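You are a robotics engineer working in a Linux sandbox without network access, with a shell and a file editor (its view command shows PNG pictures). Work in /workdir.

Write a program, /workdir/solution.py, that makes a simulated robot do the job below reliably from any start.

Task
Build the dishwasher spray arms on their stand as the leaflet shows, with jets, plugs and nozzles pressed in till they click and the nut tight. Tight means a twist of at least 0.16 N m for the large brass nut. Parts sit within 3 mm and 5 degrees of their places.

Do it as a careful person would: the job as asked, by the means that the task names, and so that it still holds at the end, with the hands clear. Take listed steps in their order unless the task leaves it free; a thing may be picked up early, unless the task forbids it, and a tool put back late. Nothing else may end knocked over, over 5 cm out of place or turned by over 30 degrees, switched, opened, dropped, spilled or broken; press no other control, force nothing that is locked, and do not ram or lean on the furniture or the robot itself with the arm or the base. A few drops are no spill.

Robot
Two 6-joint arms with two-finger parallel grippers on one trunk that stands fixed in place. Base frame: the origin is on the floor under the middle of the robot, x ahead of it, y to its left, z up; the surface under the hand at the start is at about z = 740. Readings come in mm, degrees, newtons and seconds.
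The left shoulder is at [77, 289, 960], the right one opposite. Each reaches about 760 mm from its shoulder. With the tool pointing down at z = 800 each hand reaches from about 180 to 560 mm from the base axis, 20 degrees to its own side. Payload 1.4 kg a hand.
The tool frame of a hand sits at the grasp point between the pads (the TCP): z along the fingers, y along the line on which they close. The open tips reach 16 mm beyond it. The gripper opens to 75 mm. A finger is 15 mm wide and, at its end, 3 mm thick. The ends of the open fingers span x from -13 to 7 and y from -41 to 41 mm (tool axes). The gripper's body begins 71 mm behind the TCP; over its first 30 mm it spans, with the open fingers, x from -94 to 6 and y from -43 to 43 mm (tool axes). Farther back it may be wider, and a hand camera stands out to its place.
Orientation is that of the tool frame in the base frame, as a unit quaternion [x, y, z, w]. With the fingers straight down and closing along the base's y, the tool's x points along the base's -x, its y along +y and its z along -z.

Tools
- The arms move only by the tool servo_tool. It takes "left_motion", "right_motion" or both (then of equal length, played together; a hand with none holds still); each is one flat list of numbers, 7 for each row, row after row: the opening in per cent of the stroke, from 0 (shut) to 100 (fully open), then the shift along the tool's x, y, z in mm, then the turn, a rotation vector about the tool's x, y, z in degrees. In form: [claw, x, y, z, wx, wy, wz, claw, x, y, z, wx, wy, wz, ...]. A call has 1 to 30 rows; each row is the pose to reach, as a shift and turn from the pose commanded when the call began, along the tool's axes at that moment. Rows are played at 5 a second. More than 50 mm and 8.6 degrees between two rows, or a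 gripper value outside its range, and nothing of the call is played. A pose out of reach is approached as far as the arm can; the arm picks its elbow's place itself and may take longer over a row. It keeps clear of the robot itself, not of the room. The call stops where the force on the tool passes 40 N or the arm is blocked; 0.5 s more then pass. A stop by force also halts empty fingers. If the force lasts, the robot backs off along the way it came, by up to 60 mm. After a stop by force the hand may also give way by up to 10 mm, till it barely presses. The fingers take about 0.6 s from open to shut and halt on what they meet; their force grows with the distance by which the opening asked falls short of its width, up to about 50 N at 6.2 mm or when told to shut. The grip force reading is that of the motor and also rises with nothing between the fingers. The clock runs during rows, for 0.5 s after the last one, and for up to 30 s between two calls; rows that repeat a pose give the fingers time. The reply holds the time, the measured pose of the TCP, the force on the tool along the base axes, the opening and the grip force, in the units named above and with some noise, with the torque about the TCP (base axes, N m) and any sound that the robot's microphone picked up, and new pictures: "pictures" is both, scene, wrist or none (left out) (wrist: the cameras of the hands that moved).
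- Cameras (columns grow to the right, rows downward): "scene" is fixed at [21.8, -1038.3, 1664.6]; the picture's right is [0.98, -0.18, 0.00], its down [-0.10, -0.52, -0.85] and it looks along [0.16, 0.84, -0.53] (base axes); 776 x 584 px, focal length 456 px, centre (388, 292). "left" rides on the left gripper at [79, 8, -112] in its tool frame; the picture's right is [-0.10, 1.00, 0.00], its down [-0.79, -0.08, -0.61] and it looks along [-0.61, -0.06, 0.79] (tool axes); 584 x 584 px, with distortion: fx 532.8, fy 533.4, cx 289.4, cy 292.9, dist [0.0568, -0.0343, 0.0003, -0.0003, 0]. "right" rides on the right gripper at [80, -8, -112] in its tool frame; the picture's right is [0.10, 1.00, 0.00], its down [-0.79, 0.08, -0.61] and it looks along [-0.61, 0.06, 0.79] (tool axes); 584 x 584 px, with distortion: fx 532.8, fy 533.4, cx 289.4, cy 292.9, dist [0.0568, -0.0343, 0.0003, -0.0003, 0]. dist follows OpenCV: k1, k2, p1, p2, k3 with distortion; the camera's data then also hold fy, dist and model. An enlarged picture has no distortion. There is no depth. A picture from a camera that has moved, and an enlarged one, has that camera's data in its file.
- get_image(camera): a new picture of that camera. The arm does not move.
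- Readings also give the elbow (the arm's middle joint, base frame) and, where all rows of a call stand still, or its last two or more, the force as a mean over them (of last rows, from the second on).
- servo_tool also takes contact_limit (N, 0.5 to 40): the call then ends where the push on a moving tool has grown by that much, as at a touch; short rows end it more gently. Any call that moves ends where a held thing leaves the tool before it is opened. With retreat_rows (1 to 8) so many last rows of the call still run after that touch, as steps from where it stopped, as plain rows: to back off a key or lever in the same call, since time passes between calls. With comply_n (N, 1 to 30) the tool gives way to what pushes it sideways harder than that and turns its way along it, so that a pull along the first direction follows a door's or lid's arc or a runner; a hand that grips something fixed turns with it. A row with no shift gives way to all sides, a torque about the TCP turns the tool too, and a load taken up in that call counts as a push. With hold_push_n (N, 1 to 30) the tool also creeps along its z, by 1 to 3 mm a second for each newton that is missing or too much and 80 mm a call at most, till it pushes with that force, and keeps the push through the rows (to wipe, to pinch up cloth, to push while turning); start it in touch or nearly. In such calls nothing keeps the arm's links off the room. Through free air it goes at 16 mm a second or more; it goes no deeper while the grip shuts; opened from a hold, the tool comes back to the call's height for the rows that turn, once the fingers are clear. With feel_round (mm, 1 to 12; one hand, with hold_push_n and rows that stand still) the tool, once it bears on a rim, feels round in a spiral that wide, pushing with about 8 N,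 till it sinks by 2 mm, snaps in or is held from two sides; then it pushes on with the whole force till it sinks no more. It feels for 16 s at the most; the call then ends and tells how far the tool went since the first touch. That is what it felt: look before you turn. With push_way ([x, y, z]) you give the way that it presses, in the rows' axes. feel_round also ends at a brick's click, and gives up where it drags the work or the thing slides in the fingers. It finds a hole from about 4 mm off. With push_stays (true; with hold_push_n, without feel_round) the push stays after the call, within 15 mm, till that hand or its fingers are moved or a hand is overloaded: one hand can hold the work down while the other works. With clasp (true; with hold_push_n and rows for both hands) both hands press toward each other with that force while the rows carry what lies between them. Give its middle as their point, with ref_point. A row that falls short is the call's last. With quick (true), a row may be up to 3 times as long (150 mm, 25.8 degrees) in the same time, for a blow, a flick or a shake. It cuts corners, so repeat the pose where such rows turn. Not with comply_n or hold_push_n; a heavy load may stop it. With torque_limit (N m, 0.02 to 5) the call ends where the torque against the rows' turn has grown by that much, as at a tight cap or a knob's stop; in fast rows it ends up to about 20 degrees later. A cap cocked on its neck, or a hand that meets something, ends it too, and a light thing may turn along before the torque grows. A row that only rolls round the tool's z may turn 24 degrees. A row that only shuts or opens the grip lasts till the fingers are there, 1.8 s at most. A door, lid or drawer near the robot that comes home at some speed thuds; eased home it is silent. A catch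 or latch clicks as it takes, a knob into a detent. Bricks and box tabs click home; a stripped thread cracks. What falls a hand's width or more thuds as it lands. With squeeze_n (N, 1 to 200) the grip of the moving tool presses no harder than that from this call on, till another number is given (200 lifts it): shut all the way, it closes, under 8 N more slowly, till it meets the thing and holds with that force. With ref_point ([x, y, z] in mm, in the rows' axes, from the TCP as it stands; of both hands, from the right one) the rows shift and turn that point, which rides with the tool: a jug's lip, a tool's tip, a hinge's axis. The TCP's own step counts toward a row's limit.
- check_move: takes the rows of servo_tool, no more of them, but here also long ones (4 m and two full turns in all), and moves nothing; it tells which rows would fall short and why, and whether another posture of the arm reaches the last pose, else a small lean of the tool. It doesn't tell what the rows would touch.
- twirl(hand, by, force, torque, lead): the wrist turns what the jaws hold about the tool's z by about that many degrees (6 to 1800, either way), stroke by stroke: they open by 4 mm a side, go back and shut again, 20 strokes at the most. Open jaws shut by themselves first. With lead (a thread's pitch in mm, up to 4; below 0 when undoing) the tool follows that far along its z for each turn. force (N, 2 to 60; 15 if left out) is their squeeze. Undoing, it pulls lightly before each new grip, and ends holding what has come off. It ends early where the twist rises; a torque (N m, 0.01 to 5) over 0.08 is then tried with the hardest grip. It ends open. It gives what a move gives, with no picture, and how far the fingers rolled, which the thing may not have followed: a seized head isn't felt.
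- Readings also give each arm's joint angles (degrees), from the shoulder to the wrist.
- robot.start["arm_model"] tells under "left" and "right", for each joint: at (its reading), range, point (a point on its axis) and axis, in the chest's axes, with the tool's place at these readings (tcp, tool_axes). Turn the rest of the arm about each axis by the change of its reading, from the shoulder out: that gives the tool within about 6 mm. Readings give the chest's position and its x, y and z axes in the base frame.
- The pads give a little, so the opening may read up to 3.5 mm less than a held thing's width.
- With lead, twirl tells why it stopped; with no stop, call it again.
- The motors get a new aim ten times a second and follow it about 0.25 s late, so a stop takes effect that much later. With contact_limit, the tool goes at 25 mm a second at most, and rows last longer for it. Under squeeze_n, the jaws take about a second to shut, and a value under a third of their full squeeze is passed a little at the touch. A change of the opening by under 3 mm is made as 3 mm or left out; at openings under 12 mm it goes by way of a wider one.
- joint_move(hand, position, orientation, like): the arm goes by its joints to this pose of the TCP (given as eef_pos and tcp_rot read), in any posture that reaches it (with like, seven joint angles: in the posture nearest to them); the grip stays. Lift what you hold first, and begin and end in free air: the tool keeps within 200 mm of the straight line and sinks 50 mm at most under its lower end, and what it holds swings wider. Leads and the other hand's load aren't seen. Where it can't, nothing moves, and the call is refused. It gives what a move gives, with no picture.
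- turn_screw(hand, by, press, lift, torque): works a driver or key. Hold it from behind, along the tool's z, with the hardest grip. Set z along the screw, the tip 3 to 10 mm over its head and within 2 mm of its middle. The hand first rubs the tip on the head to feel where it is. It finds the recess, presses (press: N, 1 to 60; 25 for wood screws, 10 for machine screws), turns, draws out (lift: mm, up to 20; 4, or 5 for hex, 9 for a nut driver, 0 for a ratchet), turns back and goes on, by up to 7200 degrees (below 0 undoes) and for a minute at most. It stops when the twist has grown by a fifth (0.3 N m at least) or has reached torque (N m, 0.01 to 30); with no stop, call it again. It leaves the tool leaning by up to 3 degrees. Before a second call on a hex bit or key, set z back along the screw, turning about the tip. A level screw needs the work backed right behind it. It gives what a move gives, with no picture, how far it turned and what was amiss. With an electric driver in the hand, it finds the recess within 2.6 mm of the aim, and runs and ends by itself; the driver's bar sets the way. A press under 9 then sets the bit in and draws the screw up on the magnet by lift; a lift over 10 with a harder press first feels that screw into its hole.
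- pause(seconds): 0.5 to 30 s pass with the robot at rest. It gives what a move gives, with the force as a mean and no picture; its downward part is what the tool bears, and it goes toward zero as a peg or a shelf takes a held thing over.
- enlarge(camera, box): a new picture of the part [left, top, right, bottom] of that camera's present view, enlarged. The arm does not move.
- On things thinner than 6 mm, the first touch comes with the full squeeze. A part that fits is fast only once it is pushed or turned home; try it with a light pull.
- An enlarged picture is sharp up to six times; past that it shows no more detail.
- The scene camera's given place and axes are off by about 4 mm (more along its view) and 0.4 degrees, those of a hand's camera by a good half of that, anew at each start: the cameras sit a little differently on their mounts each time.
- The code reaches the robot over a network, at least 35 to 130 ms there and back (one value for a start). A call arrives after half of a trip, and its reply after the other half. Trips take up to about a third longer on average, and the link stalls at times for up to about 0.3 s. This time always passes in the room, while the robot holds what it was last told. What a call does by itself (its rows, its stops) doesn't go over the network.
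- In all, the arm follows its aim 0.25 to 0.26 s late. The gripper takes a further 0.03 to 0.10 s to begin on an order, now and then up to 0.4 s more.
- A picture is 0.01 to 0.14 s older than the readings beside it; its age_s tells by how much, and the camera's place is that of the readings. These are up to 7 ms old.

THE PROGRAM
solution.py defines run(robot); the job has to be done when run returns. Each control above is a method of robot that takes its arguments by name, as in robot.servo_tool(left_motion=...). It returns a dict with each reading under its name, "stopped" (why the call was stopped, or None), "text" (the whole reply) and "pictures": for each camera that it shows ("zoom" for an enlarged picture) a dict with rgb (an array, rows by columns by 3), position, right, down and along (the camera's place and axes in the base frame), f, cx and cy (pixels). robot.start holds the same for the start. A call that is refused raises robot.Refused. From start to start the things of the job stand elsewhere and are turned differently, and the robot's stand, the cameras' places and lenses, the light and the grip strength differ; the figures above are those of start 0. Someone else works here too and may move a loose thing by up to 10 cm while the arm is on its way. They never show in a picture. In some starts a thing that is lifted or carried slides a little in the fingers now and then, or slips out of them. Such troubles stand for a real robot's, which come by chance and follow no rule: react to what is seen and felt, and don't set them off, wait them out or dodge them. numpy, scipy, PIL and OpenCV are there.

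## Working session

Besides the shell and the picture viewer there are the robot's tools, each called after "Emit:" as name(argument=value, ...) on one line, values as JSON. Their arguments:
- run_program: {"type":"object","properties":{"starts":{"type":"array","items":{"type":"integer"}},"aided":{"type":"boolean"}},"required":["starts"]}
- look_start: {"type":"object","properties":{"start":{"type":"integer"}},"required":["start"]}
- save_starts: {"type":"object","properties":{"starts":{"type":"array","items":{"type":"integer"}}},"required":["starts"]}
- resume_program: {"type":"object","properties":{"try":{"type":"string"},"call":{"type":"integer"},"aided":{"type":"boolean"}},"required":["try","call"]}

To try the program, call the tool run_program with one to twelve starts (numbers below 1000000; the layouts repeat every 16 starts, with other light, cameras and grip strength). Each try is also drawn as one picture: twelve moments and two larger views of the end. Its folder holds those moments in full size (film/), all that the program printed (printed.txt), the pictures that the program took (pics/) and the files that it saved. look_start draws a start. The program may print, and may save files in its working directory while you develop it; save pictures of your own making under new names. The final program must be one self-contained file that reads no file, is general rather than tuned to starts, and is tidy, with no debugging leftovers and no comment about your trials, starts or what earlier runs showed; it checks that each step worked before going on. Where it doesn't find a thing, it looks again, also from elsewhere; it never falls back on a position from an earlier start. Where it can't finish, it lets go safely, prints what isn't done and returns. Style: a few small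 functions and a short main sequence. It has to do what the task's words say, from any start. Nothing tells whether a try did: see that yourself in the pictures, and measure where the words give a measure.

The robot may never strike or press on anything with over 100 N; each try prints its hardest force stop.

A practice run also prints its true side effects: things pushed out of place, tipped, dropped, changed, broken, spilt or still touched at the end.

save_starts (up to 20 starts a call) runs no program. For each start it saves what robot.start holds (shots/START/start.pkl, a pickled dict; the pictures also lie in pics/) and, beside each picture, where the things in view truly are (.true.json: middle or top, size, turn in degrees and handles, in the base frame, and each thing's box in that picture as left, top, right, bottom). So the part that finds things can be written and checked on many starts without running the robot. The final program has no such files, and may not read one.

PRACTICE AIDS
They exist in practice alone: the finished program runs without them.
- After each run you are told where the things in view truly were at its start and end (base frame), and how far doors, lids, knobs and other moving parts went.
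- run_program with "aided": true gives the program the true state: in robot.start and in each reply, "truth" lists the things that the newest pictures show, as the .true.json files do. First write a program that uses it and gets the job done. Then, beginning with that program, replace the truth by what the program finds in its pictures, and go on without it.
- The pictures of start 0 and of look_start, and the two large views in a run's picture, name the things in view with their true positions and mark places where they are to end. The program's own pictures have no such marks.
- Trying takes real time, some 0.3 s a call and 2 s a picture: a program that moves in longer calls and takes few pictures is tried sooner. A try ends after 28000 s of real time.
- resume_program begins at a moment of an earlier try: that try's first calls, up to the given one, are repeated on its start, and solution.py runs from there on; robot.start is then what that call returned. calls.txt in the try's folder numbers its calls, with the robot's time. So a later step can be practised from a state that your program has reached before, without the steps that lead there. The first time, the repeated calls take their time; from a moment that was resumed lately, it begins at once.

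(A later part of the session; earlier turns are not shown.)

```bash
cd /workdir; wc -l src/*.py; cat mk.sh; cat src/x0.py; cat src/x2.py; cat src/z_dev.py
```

```text
   369 src/a_core.py
   161 src/b_view.py
   288 src/c_fit.py
   126 src/d_world.py
    98 src/e_find.py
   203 src/f_bench.py
   160 src/g_plan.py
   127 src/h_handle.py
   358 src/i_build.py
    46 src/w_main.py
     1 src/x0.py
     8 src/x1.py
    23 src/x2.py
    36 src/x3.py
    79 src/z_dev.py
  2083 total
#!/bin/bash
cd /workdir; cat src/[a-w]_*.py src/z_dev.py $(for x in "$@"; do echo src/$x.py; done) > solution.py; python -m py_compile solution.py
LIMIT, RESUME, LAST, SKIP, TROUBLES = 1500, None, 99, (5, 6, 7, 8, 9, 16, 17), 5
def run(robot):
    rb = Rec(robot, LIMIT)
    try:
        if RESUME:
            bench, first = restore(rb, RESUME)
            for hand in bench.hands:
                hand.take(rb.start)
        else:
            bench, first = Bench(rb), 0
        for index, (name, *step) in enumerate(STEPS):
            if index < first or index >= LAST or index in SKIP: continue
            note('=====', index, name, 'cpu', int(time.process_time()))
            try:
                persist(bench, *step)
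            except Trouble:
                if step[0] not in (press_in, line_up): raise
                note('GIVEN UP', name); persist(bench, clear_hands)
            checkpoint((bench, index + 1), '%02d' % (index + 1))
        note('DONE')
    except (Exception, KeyboardInterrupt) as e:
        import traceback; note('FAILED', traceback.format_exc()[-900:])
    signal.alarm(0)
    pickle.dump([(n, {a: b for a, b in k.items()}, {a: b for a, b in o.items() if a != 'text'}) for n, k, o in LOG], open('log.pkl', 'wb'))
# ---------------------------------------------------------------- development only
import os, re, time, signal, pickle
np.set_printoptions(precision=2, suppress=True, linewidth=220)
LOG = []
_T0 = time.time()
_state = {}
def note(*a):
    with open('notes.txt', 'a') as f:
        print('[%d %.0fs]' % (len(LOG), time.time() - _T0), *[np.round(x, 2) if isinstance(x, (float, np.floating)) else x for x in a], file=f)
def startno():
    m = re.search(r'start(\d+)', os.getcwd()); return int(m.group(1)) if m else -1
class Rec:
    def __init__(s, robot, limit):
        s.r = robot; s.start = robot.start; s.Refused = robot.Refused
        def boom(*a): raise KeyboardInterrupt('watchdog')
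        signal.signal(signal.SIGALRM, boom); signal.alarm(limit)
    def __getattr__(s, n):
        def f(**k):
            o = getattr(s.r, n)(**k)
            LOG.append((n, k, {a: b for a, b in o.items() if a != 'pictures'}))
            if o.get('stopped'): note('STOP', o['stopped'])
            for line in o['text'].split('\n'):
                if n == 'servo_tool' and not re.match(r'stops so|time_s|left_|right_|chest|head pan|left joints|right joints', line): note('TEXT', line)
            return o
        return f
    def save(s):
        pickle.dump(LOG, open('log.pkl', 'wb'))
def keep(view, tag=''):
    os.makedirs('views', exist_ok=True)
    k = _state['n'] = _state.get('n', 0) + 1
    cv2.imwrite('views/%03d.png' % k, view.rgb[..., ::-1])
    pickle.dump(dict({a: b for a, b in view.__dict__.items() if a in ('opening', 'focal', 'centre', 'read', 'tool', 'camera', 'eye')}, tag=tag, name=view.hand.name, call=len(LOG)), open('views/%03d.pkl' % k, 'wb'))
    return view
def loadview(f):
    v = View.__new__(View); v.__dict__.update(pickle.load(open(f[:-4] + '.pkl', 'rb'))); v.rgb = cv2.imread(f[:-4] + '.png')[..., ::-1].copy()
    v.smooth = cv2.GaussianBlur(np.float32(v.rgb), (0, 0), 0.8)
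    v.free = np.ones(v.rgb.shape[:2], np.uint8)
    for part, side in itertools.product((FINGER, FINGER_ROOT, PALM), (-1, 1)):
        v.fill(v.free, carry(v.tool, (part + (0, v.opening / 2, 0)) * (1, side, 1)), 0)
    return v

def draw(v, shape, T, im=None, col=(255, 0, 255)):
    im = v.rgb.copy() if im is None else im
    p, n, k = edge_points(v, shape, T)
    for x in v.pixels(carry(T, p)):
        if abs(x).max() < 5000: cv2.circle(im, tuple(int(c * 8) for c in x), 10, col, -1, cv2.LINE_AA, 3)
    return im

def show(v, *pairs, text=''):
    im = v.rgb.copy()
    for sh, T in pairs: draw(v, sh, T, im)
    keep(v, [(sh.name, T) for sh, T in pairs])
    cv2.putText(im, '%d c%d %s' % (_state['n'], len(LOG) + _state.get('base', 0), text), (5, 22), 0, 0.7, (255, 0, 0), 2)
    cv2.imwrite('views/%03d.jpg' % _state['n'], im[..., ::-1])
def truth(key=''):
    for n, k, o in LOG[::-1]:
        if n in ('get_image', 'enlarge'):
            return [t for t in o.get('truth', []) if re.search(key, t['name']) and 'board' not in t['name'] and t['centre'][2] > 700]
def tr(key):
    note('TRUTH', *['%s %s y%d t%d;' % (t['name'].split()[-2][:4] + t['name'].split()[-1], [int(x) for x in t['centre']], t['yaw'], t['tilt']) for t in truth(key)])
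class _P(pickle.Pickler):
    def persistent_id(s, o):
        if isinstance(o, Rec) or type(o).__name__ == 'FakeRobot': return 'robot'
        if isinstance(o, Shape):
            for k, v in globals().items():
                if v is o: return k
        if isinstance(o, type) and globals().get(o.__name__) is o and o.__name__ != 'Rec': return o.__name__
def checkpoint(job, name):
    call = len(LOG) + _state.get('base', 0)
    with open('cp_%s.pkl' % name, 'wb') as f: _P(f).dump((job, call))
    note('CHECKPOINT', name, 'call', call)
def restore(robot, f):
    class U(pickle.Unpickler):
        def persistent_load(s, k): return robot if k == 'robot' else globals()[k]
    job, _state['base'] = U(open(f, 'rb')).load()
    return job
def count_trouble():
    _state['troubles'] = _state.get('troubles', 0) + 1
    if _state['troubles'] > TROUBLES: raise KeyboardInterrupt('too many troubles')
```

```bash
cd /workdir; cat src/a_core.py src/b_view.py
```

```text
"""Builds the dishwasher spray arms on their stand, in the order of the leaflet.

Lengths are in mm, angles in radians, and poses are 4 x 4 matrices in the base frame.
"""
import collections
import contextlib
import itertools

import cv2
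import numpy as np
from scipy.spatial.transform import Rotation

cv2.setNumThreads(1)

DEG = np.pi / 180
UP = np.array([0.0, 0.0, 1.0])
TABLE = 740.0


class Trouble(Exception):
    """A step did not work out."""


class Stopped(Trouble):
    """The robot ended a move early."""


# ---------------------------------------------------------------- geometry

def norm(v):
    return np.linalg.norm(v, axis=-1)


def unit(v):
    v = np.asarray(v, float)
    return v / np.maximum(norm(v), 1e-9)[..., None]


def flat(v):
    return np.array([v[0], v[1], 0.0])


def heading(angle):
    return np.array([np.cos(angle), np.sin(angle), 0.0])


def bearing(v):
    return np.arctan2(v[1], v[0])


def between(a, b):
    return np.arccos(np.clip(unit(a) @ unit(b), -1, 1))


def half_turn(angle):
    """The smallest turn that does the same to a bar."""
    return (angle + np.pi / 2) % np.pi - np.pi / 2


def pose(position=(0, 0, 0), axes=np.eye(3)):
    T = np.eye(4)
    T[:3, :3], T[:3, 3] = axes, position
    return T


def up(T, height):
    return pose(UP * height) @ T


def turn(axis, angle):
    T, i, j = np.eye(4), (axis + 1) % 3, (axis + 2) % 3
    T[i, i] = T[j, j] = np.cos(angle)
    T[j, i], T[i, j] = np.sin(angle), -np.sin(angle)
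    return T


def twist(v):
    return pose(v[:3], cv2.Rodrigues(np.array(v[3:6], float))[0])


def rotvec(T):
    return Rotation.from_matrix(T[:3, :3]).as_rotvec()


def inverse(T):
    return pose(-T[:3, :3].T @ T[:3, 3], T[:3, :3].T)


def carry(T, points):
    return np.asarray(points, float) @ T[:3, :3].T + T[:3, 3]


def frame(position, z, x=(1, 0.01, 0.02)):
    """The pose with this z axis, and with its x axis as near to x as can be."""
    z = unit(z)
    y = unit(np.cross(z, x))
    return pose(position, np.column_stack([np.cross(y, z), y, z]))


def leaning(azimuth, lean, side=0.0):
    """Tool axes for fingers that point down and lean out toward the azimuth, camera behind."""
    return turn(2, azimuth) @ turn(0, side) @ turn(1, np.pi - lean)


def placed(axes, point, target):
    """The tool pose with these axes that brings a point of the tool to the target."""
    return pose(target - axes[:3, :3] @ point, axes[:3, :3])


def cheapest(way):
    return way[0]


def solve_squares(errors, x, outlier, rounds=5):
    """Least squares that give little weight to errors beyond `outlier`."""
    for _ in range(rounds):
        now = errors(x)
        weights = (1 + (now / outlier) ** 2) ** -0.5
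        J = np.array([errors(x + nudge) - now for nudge in np.eye(len(x)) * 1e-4]).T / 1e-4
        x = x - np.linalg.lstsq(J * weights[:, None], now * weights, rcond=None)[0]
    errors(x)
    return x


# ---------------------------------------------------------------- the arms

JOINT_AXES = (2, 1, 1, 1, 2, 0)
LINKS = (pose((20, 0, 0)), pose((0, 0, 264)), pose((245, 0, 60)), pose((74, 0, 0)), pose(),
         pose((166.3, 0, -44)) @ turn(1, np.pi / 2))
LIMITS = np.array([[-110, -60, -50, -82, -80, -113], [110, 100, 76, 82, 80, 113]]) * DEG
STIFFNESS = np.array([80, 80, 80, 10, 10, 10]) * 1000.0     # N mm per radian
SAG = np.array([0, 0.1, 0, 0.39, 0.42, 0.09]) * DEG / 100   # unread bending for each mm of the hand's lever
PLAY = np.array([0.195, 0.085, 0.035, 0.14, 0.19, 0.09]) * DEG
TIP = np.array([7.0, 0.0, 13.7])                            # corner of the shut fingertips
STROKE = 75.0


def links(base, q):
    """The frames of the six joints and of the tool."""
    frames = [pose(base)]
    for axis, angle, link in zip(JOINT_AXES, q, LINKS):
        frames.append(frames[-1] @ turn(axis, angle) @ link)
    return frames


def joints_for(base, T):
    """The joint angles that give this tool pose; None where it is too far away."""
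    wrist = carry(T, (-44, 0, -166.3)) - base
    yaw = bearing(wrist)
    R = turn(2, -yaw) @ T
    side, pitch = np.arcsin(np.clip(R[1, 2], -1, 1)), np.arctan2(-R[2, 2], R[0, 2])
    rest = (turn(1, pitch) @ turn(2, side)).T @ R
    r, z = norm(wrist[:2]) - 20 - 74 * np.cos(pitch), wrist[2] + 74 * np.sin(pitch)
    upper, fore = 264, np.hypot(245, 60)
    cosine = (r * r + z * z - upper ** 2 - fore ** 2) / (2 * upper * fore)
    if abs(cosine) > 1:
        return None
    bend = np.arccos(cosine)
    shoulder = np.arctan2(r, z) - np.arctan2(fore * np.sin(bend), upper + fore * cosine)
    elbow = bend - np.arctan2(245, 60)
    return np.array([yaw, shoulder, elbow, pitch - shoulder - elbow, side, np.arctan2(rest[2, 1], rest[1, 1])])


def camera_pose(picture):
    return frame(picture["position"], picture["along"], picture["right"])


class Hand:
    """One arm, steered joint by joint, so that the joints' friction can be made up for."""

    def __init__(self, robot, name):
        self.robot, self.name, self.side = robot, name, 1 if name == "left" else -1
        model = robot.start["arm_model"][name]
        chest = np.array(robot.start["chest position"]) * UP
        self.origin = self.base = flat(model["point"][0]) + chest.round(-1)
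        axes = np.array(model["tool_axes"])
        tool = frame(np.array(model["tcp"]) + self.base * UP, axes[2], axes[0])
        self.given_mount = inverse(tool) @ camera_pose(robot.start["pictures"][name])
        self.mount, self.lens = self.given_mount, robot.start["pictures"][name]
        self.offsets = np.zeros(6)          # true joint angles less their readings
        self.slack = np.zeros(6)            # where each joint lies in its play, from -1 to 1
        self.friction = np.ones((2, 6))     # learnt factors on the dead bands, backward and forward
        self.gap, self.squeeze, self.sounds = STROKE, 200, ""
        self.load = self.taken = None       # the held thing, and the pose in which it was taken
        self.read = None
        self.take(robot.start)
        self.aim = self.sent = self.read

    def take(self, reply):
        a = np.array(reply[self.name + "_joint angles"]) * DEG
        q = np.array([-self.side * a[0], a[1], a[3] - np.pi / 2, a[4],
                      self.side * (a[5] - np.pi / 2), -self.side * a[6]])
        miss = reply[self.name + "_eef_pos"] - links(self.origin, q)[-1][:3, 3]
        J = self.jacobian(q)[:3]
        read = q + J.T @ np.linalg.solve(J @ J.T + 5000 * np.eye(3), miss)
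        if self.read is not None:
            self.slack = np.clip(self.slack - (read - self.read) / PLAY, -1, 1)
        self.read, self.opening, self.reply = read, reply[self.name + "_opening"], reply

    def bend(self, read, slack):
        """What the hand's weight and the gears' play add to the joints' readings."""
        levers = -self.jacobian(read, (-35, 0, -105))[2]
        loaded = np.tanh(levers / 23) * (0, 0, 0, 0.8, 0.8, 0.8)
        return SAG * levers + PLAY * (loaded + (1 - abs(loaded)) * slack)

    @property
    def q(self):
        return self.read + self.offsets + self.bend(self.read, self.slack)

    def pose(self, q=None):
        return links(self.base, self.q if q is None else q)[-1]

    def where(self, point):
        return carry(self.pose(), point)

    def jacobian(self, q, point=(0, 0, 0)):
        frames = np.array(links(self.base, q))
        axes = frames[np.arange(6), :3, JOINT_AXES]
        return np.vstack([np.cross(axes, carry(frames[6], point) - frames[:6, :3, 3]).T, axes.T])

    def solve(self, T, margin=0.0):
        q = joints_for(self.base, T)
        return q if q is not None and self.leeway(q).min() >= margin else None

    def leeway(self, q):
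        return np.minimum(q - self.offsets - LIMITS[0], LIMITS[1] - q + self.offsets)

    def strain(self, q):
        """Grows as the joints near their limits and as the arm stretches out."""
        return np.sum(np.exp(-self.leeway(q) / (7 * DEG))) + np.exp((q[2] + 55 * DEG) / (-7 * DEG))

    def band(self, q, ways):
        """How far the aim has to lead each joint before it moves the given way."""
        reach = norm((links(self.base, q)[3][:3, 3] - self.base)[:2])
        width = np.array([0.33, 0.25 + 0.0036 * reach, 0.95, 1.2, 1.0, 0.75]) * DEG
        return ways * width * np.where(ways > 0, self.friction[1], self.friction[0])

    def play(self, aims, **limits):
        """Sends the motors along these aims (as joint readings), raised so that they bear the load."""
        aims, weight = list(aims), self.load.shape.weight if self.load else 0
        while aims:
            origin, rows = inverse(self.pose(self.sent)), [np.zeros(6)]
            while aims and len(rows) <= 30 and norm(rows[-1][3:]) < 160:
                for share in 0.8 ** np.arange(30):
                    aim = self.aim + (aims[0] - self.aim) * share
                    self.sent = aim + self.jacobian(aim)[2] * weight / STIFFNESS
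                    step = origin @ self.pose(self.sent)
                    row = np.r_[step[:3, 3], rotvec(step) / DEG]
                    if norm((row - rows[-1])[:3]) < 46 and norm((row - rows[-1])[3:]) < 8.2:
                        break
                rows.append(row)
                self.aim = aims.pop(0) if share == 1 else aim
            motion = [float(x) for row in rows[1:] for x in (self.gap / STROKE * 100, *row)]
            self.take(self.robot.servo_tool(**{self.name + "_motion": motion}, squeeze_n=self.squeeze, **limits))
            self.sounds += str(self.reply.get("heard", ""))
            if self.reply["stopped"]:
                self.aim = self.sent = self.read
                raise Stopped(f"the {self.name} arm was {self.reply['stopped']}")

    def follow(self, path, **limits):
        """Moves along a list of true joint angles, with the aim led by the friction."""
        if any(q is None for q in path):
            raise Trouble(f"the {self.name} arm cannot reach that far")
        before, slack, ways, aims = self.q, self.slack, np.zeros(6), []
        for start, end in zip([before] + list(path), path):
            ways = np.where(abs(end - start) > 0.06 * DEG, np.sign(end - start), ways)
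            slack = np.clip(slack - (end - start) / (0.2 * DEG), -1, 1)
            aims.append(end - self.offsets - self.bend(end - self.offsets, slack) + 0.9 * self.band(end, ways))
        self.play(aims + aims[-1:], **limits)
        self.slack = np.where(np.ptp([before, *path], axis=0) > 1.5 * DEG, slack, self.slack)
        if len(path) > 2:
            lag = (self.aim - self.read) / (self.band(self.q, ways) + 1e-9)
            for j in np.nonzero((ways * (path[-1] - path[max(-5, -len(path))]) > 1.5 * DEG) & (abs(lag - 1) < 0.6))[0]:
                self.friction[int(ways[j] > 0), j] *= 1 + 0.15 * (lag[j] - 1)

    def sweep(self, goal, start=None, pace=40):
        """A path that is straight in the joints and eases out at its end."""
        start = self.q if start is None else start
        speeds = self.jacobian((start + goal) / 2) @ (goal - start)
        count = int(max(norm(speeds[:3]) / pace, norm(speeds[3:]) / (7 * DEG))) + 1
        shares = [*np.arange(1, count) / count, 1 - 0.4 / count, 1 - 0.1 / count, 1]
        return [start + (goal - start) * share for share in shares]

    def glide(self, T, pace=12):
        """Moves the tool straight to this pose."""
        begin = self.pose()
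        step, spin = T[:3, 3] - begin[:3, 3], rotvec(inverse(begin) @ T)
        count = int(max(norm(step) / pace, norm(spin) / (5 * DEG))) + 2
        self.follow([self.solve(pose(step * share) @ begin @ twist([0, 0, 0, *spin * share]), -3 * DEG)
                     for share in np.arange(1, count + 1) / count])

    def slide(self, shift):
        self.glide(pose(shift) @ self.pose())

    def withdraw(self):
        """Draws the fingers up and back, as far as the arm's reach allows."""
        back = -self.pose()[:3, 2]
        for distance, way in itertools.product((45, 25), unit([UP + back, UP, back, UP - heading(self.q[0])])):
            if self.solve(pose(way * distance) @ self.pose(), -2 * DEG) is not None:
                return self.slide(way * distance)

    def grip(self, gap, squeeze=None, rows=5):
        self.gap, self.squeeze = min(gap, STROKE), squeeze or self.squeeze
        self.play([self.read.copy()] * rows)

    def arc(self, point):
        """The way in which a point of the tool sinks when only the shoulder turns."""
        return unit(self.jacobian(self.q, point)[:3, 1])

    def settle(self, T, point, within=0.5, free=None, slack=2.0, angle=1.5 * DEG, tries=10):
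        """Creeps till a point of the tool is where T puts it, moving as few joints as will do.

        Along the direction `free` the point may be off by `slack`. Gives the distance that is left.
        """
        weights = np.diag([1.0] * 3 + [0.6 * within / angle] * 3)
        if free is not None:
            weights[:3, :3] -= (1 - 0.7 * within / slack) * np.outer(free, free)
        choices = np.array(list(itertools.product((0, 1), repeat=6))[1:])
        pushing = np.zeros(6)
        for attempt in range(tries + 1):
            now = self.pose()
            miss = weights @ np.r_[carry(T, point) - carry(now, point), rotvec(T @ inverse(now))]
            if max(norm(miss[:3]), 0.6 * norm(miss[3:])) < within or attempt == tries:
                return norm(miss[:3])
            J = weights @ self.jacobian(self.q, point)
            masked = J * choices[:, None, :]
            steps = np.linalg.pinv(masked) @ miss * choices
            scatter = (norm(J.T) * np.where(pushing, 0.07, 0.12) * DEG) ** 2
            step = steps[np.argmin(norm(miss - steps @ J.T) ** 2 + choices @ scatter)]
            ways, before = np.sign(step), self.read
            step += self.bend(before, self.slack) - self.bend(before, np.where(ways, -ways, self.slack))
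            fresh = before + 0.8 * (step + self.band(self.q, ways))
            onward = self.aim + ways * np.maximum(0.8 * abs(step), 0.09 * DEG)
            lead = np.where(ways == pushing, onward, fresh) - before
            resting = np.clip(self.aim - before, *(self.band(self.q, np.full(6, s * 0.4)) for s in (-1, 1)))
            bound = abs(step) + 1.7 * abs(self.band(self.q, ways))
            self.play([before + np.where(ways == 0, resting, np.clip(lead, -bound, bound))])
            pushing = ways

    def sink(self, point, depth):
        """Lowers a point of the tool by the shoulder alone, with a force of a few newtons at most."""
        start, lever = self.read, -self.jacobian(self.q, point)[2, 1]
        shoulder = np.eye(6)[1]
        lead = self.band(self.q, shoulder)
        self.play([start + lead * 0.8] + [start + lead + shoulder * depth / lever * s for s in (0.4, 0.7, 1, 1)])

    def push(self, point, force, travel=1.0, rows=4):
        """Presses with this force at a point of the tool, which may move on by `travel`."""
        J = self.jacobian(self.q, point)
        step = np.linalg.solve(J, np.r_[unit(force), 0, 0, 0])
        lead = self.band(self.q, np.clip(step / (0.03 * DEG), -1, 1)) * 0.7 + step * travel
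        goal = self.read + lead + J[:3].T @ force / STIFFNESS
        self.play([self.aim + (goal - self.aim) * min(1, (i + 1) / rows) for i in range(rows + 1)])

    def picture(self, box=None):
        if box is None:
            return View(self, self.robot.get_image(camera=self.name)["pictures"][self.name])
        return View(self, self.robot.enlarge(camera=self.name, box=[int(x) for x in box])["pictures"]["zoom"])

    def close_up(self, points):
        """An enlarged picture that shows these points."""
        local = carry(inverse(self.pose() @ self.mount), points)
        pixels = local[:, :2] / np.maximum(local[:, 2:], 1) * self.lens["f"] + (self.lens["cx"], self.lens["cy"])
        size = self.lens["rgb"].shape[0]
        half = np.clip(np.ptp(pixels, axis=0).max() / 2, size / 11, size / 2 - 1)
        middle = np.clip((pixels.min(0) + pixels.max(0)) / 2, half, size - half)
        return self.picture([*(middle - half), *(middle + half)])


# ---------------------------------------------------------------- pictures

FINGER = np.array([(x, y, z) for x, z, thick in ((7, 14, 3.5), (-4.5, 15, 3.5), (7, -15, 9), (-35, -15, 9))
                   for y in (0, thick)])
FINGER_ROOT = np.array([(x, y, z) for x, z, thick in ((7, -15, 9), (-35, -15, 9), (7, -60, 27), (-80, -60, 27))
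                        for y in (0, thick)])
PALM = np.array([(x, y, z) for x in (8, -94) for y in (-90, 90) for z in (-62, -75)])


class View:
    """A picture of a hand's camera, without distortion, and the pose that it was taken from."""

    def __init__(self, hand, picture):
        self.hand, self.opening = hand, hand.opening
        self.rgb = np.ascontiguousarray(picture["rgb"])
        self.focal = np.array([picture["f"], picture.get("fy", picture["f"])])
        self.centre = np.array([picture["cx"], picture["cy"]]) - 0.5
        if "dist" in picture:
            K = np.vstack([np.column_stack([np.diag(self.focal), self.centre]), UP])
            maps = cv2.initUndistortRectifyMap(K, np.array(picture["dist"], float), None, K, self.rgb.shape[1::-1], 5)
            self.rgb = cv2.remap(self.rgb, *maps, cv2.INTER_LINEAR, borderMode=cv2.BORDER_REPLICATE)
        self.smooth = cv2.GaussianBlur(np.float32(self.rgb), (0, 0), 0.8)
        axes = (camera_pose(picture) @ inverse(hand.given_mount))[:3, :3]      # finer than the joints' readings
        read = joints_for(hand.origin, pose(hand.reply[hand.name + "_eef_pos"], axes))
        hand.read = hand.read if read is None else read
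        self.read = hand.read + hand.bend(hand.read, hand.slack)
        self.locate()
        self.unmask()

    def unmask(self, margin=2.5):
        """Marks all of the picture as free but for the hand and what it holds."""
        self.free = np.ones(self.rgb.shape[:2], np.uint8)
        for part, side in itertools.product((FINGER, FINGER_ROOT, PALM), (-1, 1)):
            self.fill(self.free, carry(self.tool, (part + (0, self.opening / 2, 0)) * (1, side, 1)), 0)
        if load := self.hand.load:
            self.hide(load.shape, self.tool @ load.T, margin)

    def locate(self):
        self.tool = self.hand.pose(self.read + self.hand.offsets)
        self.camera = self.tool @ self.hand.mount
        self.eye = self.camera[:3, 3]

    def pixels(self, points):
        local = (points - self.eye) @ self.camera[:3, :3]
        return local[..., :2] / np.maximum(local[..., 2:], 1) * self.focal + self.centre

    def rays(self, pixels):
        xy = (np.asarray(pixels, float) - self.centre) / self.focal
        return unit(np.concatenate([xy, np.ones_like(xy[..., :1])], -1) @ self.camera[:3, :3].T)

    def on_plane(self, pixels, height, normal=UP):
        rays = self.rays(pixels)
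        return self.eye + rays * ((height - self.eye @ normal) / (rays @ normal))[..., None]

    def scale(self, point):
        """Pixels to the millimetre at this point."""
        return self.focal[0] / max((point - self.eye) @ self.camera[:3, 2], 1)

    def trimmed(self, T, points):
        """Points of a long thing, drawn in along its x axis where they would lie behind the camera."""
        slope = T[:3, 0] @ self.camera[:3, 2]
        lacking = np.maximum(30 - (carry(T, points) - self.eye) @ self.camera[:3, 2], 0)
        return points + np.outer(lacking, (1 / slope, 0, 0)) if abs(slope) > 0.3 else points

    def fill(self, image, points, value):
        hull = cv2.convexHull((np.clip(self.pixels(points), -30000, 30000) * 8).astype(np.int32))
        cv2.fillConvexPoly(image, hull, value, shift=3)

    def disc(self, point, radius):
        centre = tuple(int(c) for c in self.pixels(point))
        return cv2.circle(np.zeros_like(self.free), centre, int(self.scale(point) * radius), 1, -1) > 0

    def hide(self, shape, T, margin):
        for body in shape.bodies:
            self.fill(self.free, carry(T, self.trimmed(T, body + unit(body - body.mean(0)) * margin)), 0)

    def shows(self, points):
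        return sample(self.free, self.pixels(points), cv2.INTER_NEAREST) > 0


def sample(image, pixels, mode=cv2.INTER_LINEAR):
    """The image's values at an array of pixel positions; zero outside the image."""
    shape = pixels.shape[:-1]
    grid = np.float32(pixels).reshape(-1, shape[-1] if shape else 1, 2)
    return cv2.remap(image, grid, None, mode).reshape(shape + image.shape[2:])


# ---------------------------------------------------------------- calibration

FINGER_EDGE = np.array([(7, 16.6, -35), (7, 7.74, -13.8), (7, 3.07, 12.7), (7, 2.5, 13.7), (7, 0, 12.87),
                        (-4.53, 0, 13.11), (-26.5, 0, -15)]) + (0, 36.9, 0)      # the outline of an open finger


def fingertips(views):
    """Where the fingertips are in the camera's frame, by their dark outline in pictures with different backgrounds."""
    view, grey = views[0], np.median([view.smooth.mean(2) for view in views], axis=0).astype(np.float32)
    edge = np.vstack([np.linspace(*ends, endpoint=False) for ends in zip(FINGER_EDGE, FINGER_EDGE[1:], (12, 14, 2, 2, 8, 12))])
    edges = [carry(view.tool, edge * (1, side, 1)) for side in (-1, 1)]
    outward = np.vstack([unit(np.gradient(view.pixels(edge), axis=0) @ [[0, 1], [-1, 0]]) * side for edge, side in zip(edges, (-1, 1))])
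    shift, steps = np.zeros(3), np.array(list(itertools.product(range(-14, 15), range(-14, 15), range(-30, 31, 3))))
    for step in (0.5, 0.12):
        shifts = shift + steps * step
        pixels = view.pixels(np.vstack(edges) + (shifts @ view.camera[:3, :3].T)[:, None])
        outside, inside = (sample(grey, pixels + outward * (0.6 + 2 * step) * way) for way in (1, -1))
        contrast = np.maximum(outside - inside, 0)
        shift = shifts[np.argmax(np.mean(contrast / (contrast + 30), axis=1))]
    return carry(inverse(view.hand.mount), TIP) + shift


def shared_features(views):
    """For pairs of pictures, the pixels at which they show the same spots of one flat thing."""
    sift, pairs = cv2.SIFT_create(1200), []
    found = [sift.detectAndCompute(view.rgb, cv2.erode(view.free, np.ones((15, 15)))) for view in views]
    for i, j in itertools.combinations(range(len(views)), 2):
        if min(len(found[i][0]), len(found[j][0])) < 30:
            continue
        matches = [a for a, b in cv2.BFMatcher().knnMatch(found[i][1], found[j][1], 2) if a.distance < 0.75 * b.distance]
        if len(matches) >= 25:
            a = np.array([found[i][0][m.queryIdx].pt for m in matches]) - 0.25
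            b = np.array([found[j][0][m.trainIdx].pt for m in matches]) - 0.25
            good = np.nonzero(cv2.findHomography(a, b, cv2.RANSAC, 1.2)[1].ravel())[0]
            if len(good) >= 25:
                good = good[::len(good) // 25]
                pairs.append((views[i], a[good], views[j], b[good]))
    return pairs


def calibrate(hands, views):
    """Fits the joints' offsets and the cameras' mounts to pictures of the leaflet.

    Gives the leaflet's plane (distance, normal) and the spots seen on it; None if too little of it shows.
    """
    tips = [fingertips([view for view in views if view.hand is hand]) for hand in hands]
    pairs = shared_features(views)
    if any(sum(hand in (a.hand, b.hand) for a, _, b, _ in pairs) < 4 for hand in hands):
        return None
    spread = np.r_[np.array([0.3, 0.3, 0.45, 2.8, 1.3, 2.3]) * DEG, 1.7, 1.6, 3.4, np.array([0.17, 0.12, 0.1]) * DEG, 1, 2, 1]
    middles = [joints_for(hand.origin, pose((430, 220 * hand.side, 800)) @ leaning(0, 0)) for hand in hands]

    def plane(x):
        normal = (turn(2, x[1] * 0.1) @ turn(1, 0.5 + x[0] * 0.1))[:3, 0]
        return normal @ (760, 100, 850) + x[2] * 50, normal

    def errors(x):
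        out = [x[3:]]
        for hand, values, q, seen in zip(hands, x[3:].reshape(-1, 15) * spread, middles, tips):
            hand.offsets, hand.mount = values[:6], hand.given_mount @ twist(values[6:12])
            drift = hand.pose(q + hand.offsets + hand.bend(q, 0)) - hand.pose(q)
            hand.base = hand.origin - drift[:3, 3] + (1, 0, 1) + values[12:]
            out.append((carry(inverse(hand.mount), TIP) - seen) / (0.12, 0.12, 0.4))
        for view in views:
            view.locate()
        weight = np.sqrt(2.5 / len(pairs))
        return np.concatenate(out + [weight * (b.pixels(a.on_plane(at_a, *plane(x))) - at_b).ravel()
                                     for a, at_a, b, at_b in pairs])

    x = solve_squares(errors, np.zeros(3 + 15 * len(hands)), 10)
    pairs = [(a, at_a, b, at_b) for a, at_a, b, at_b in pairs
             if np.median(norm(b.pixels(a.on_plane(at_a, *plane(x))) - at_b)) < 12]
    x = solve_squares(errors, x, 2)
    return plane(x), np.vstack([a.on_plane(at_a, *plane(x)) for a, at_a, _, _ in pairs])
```

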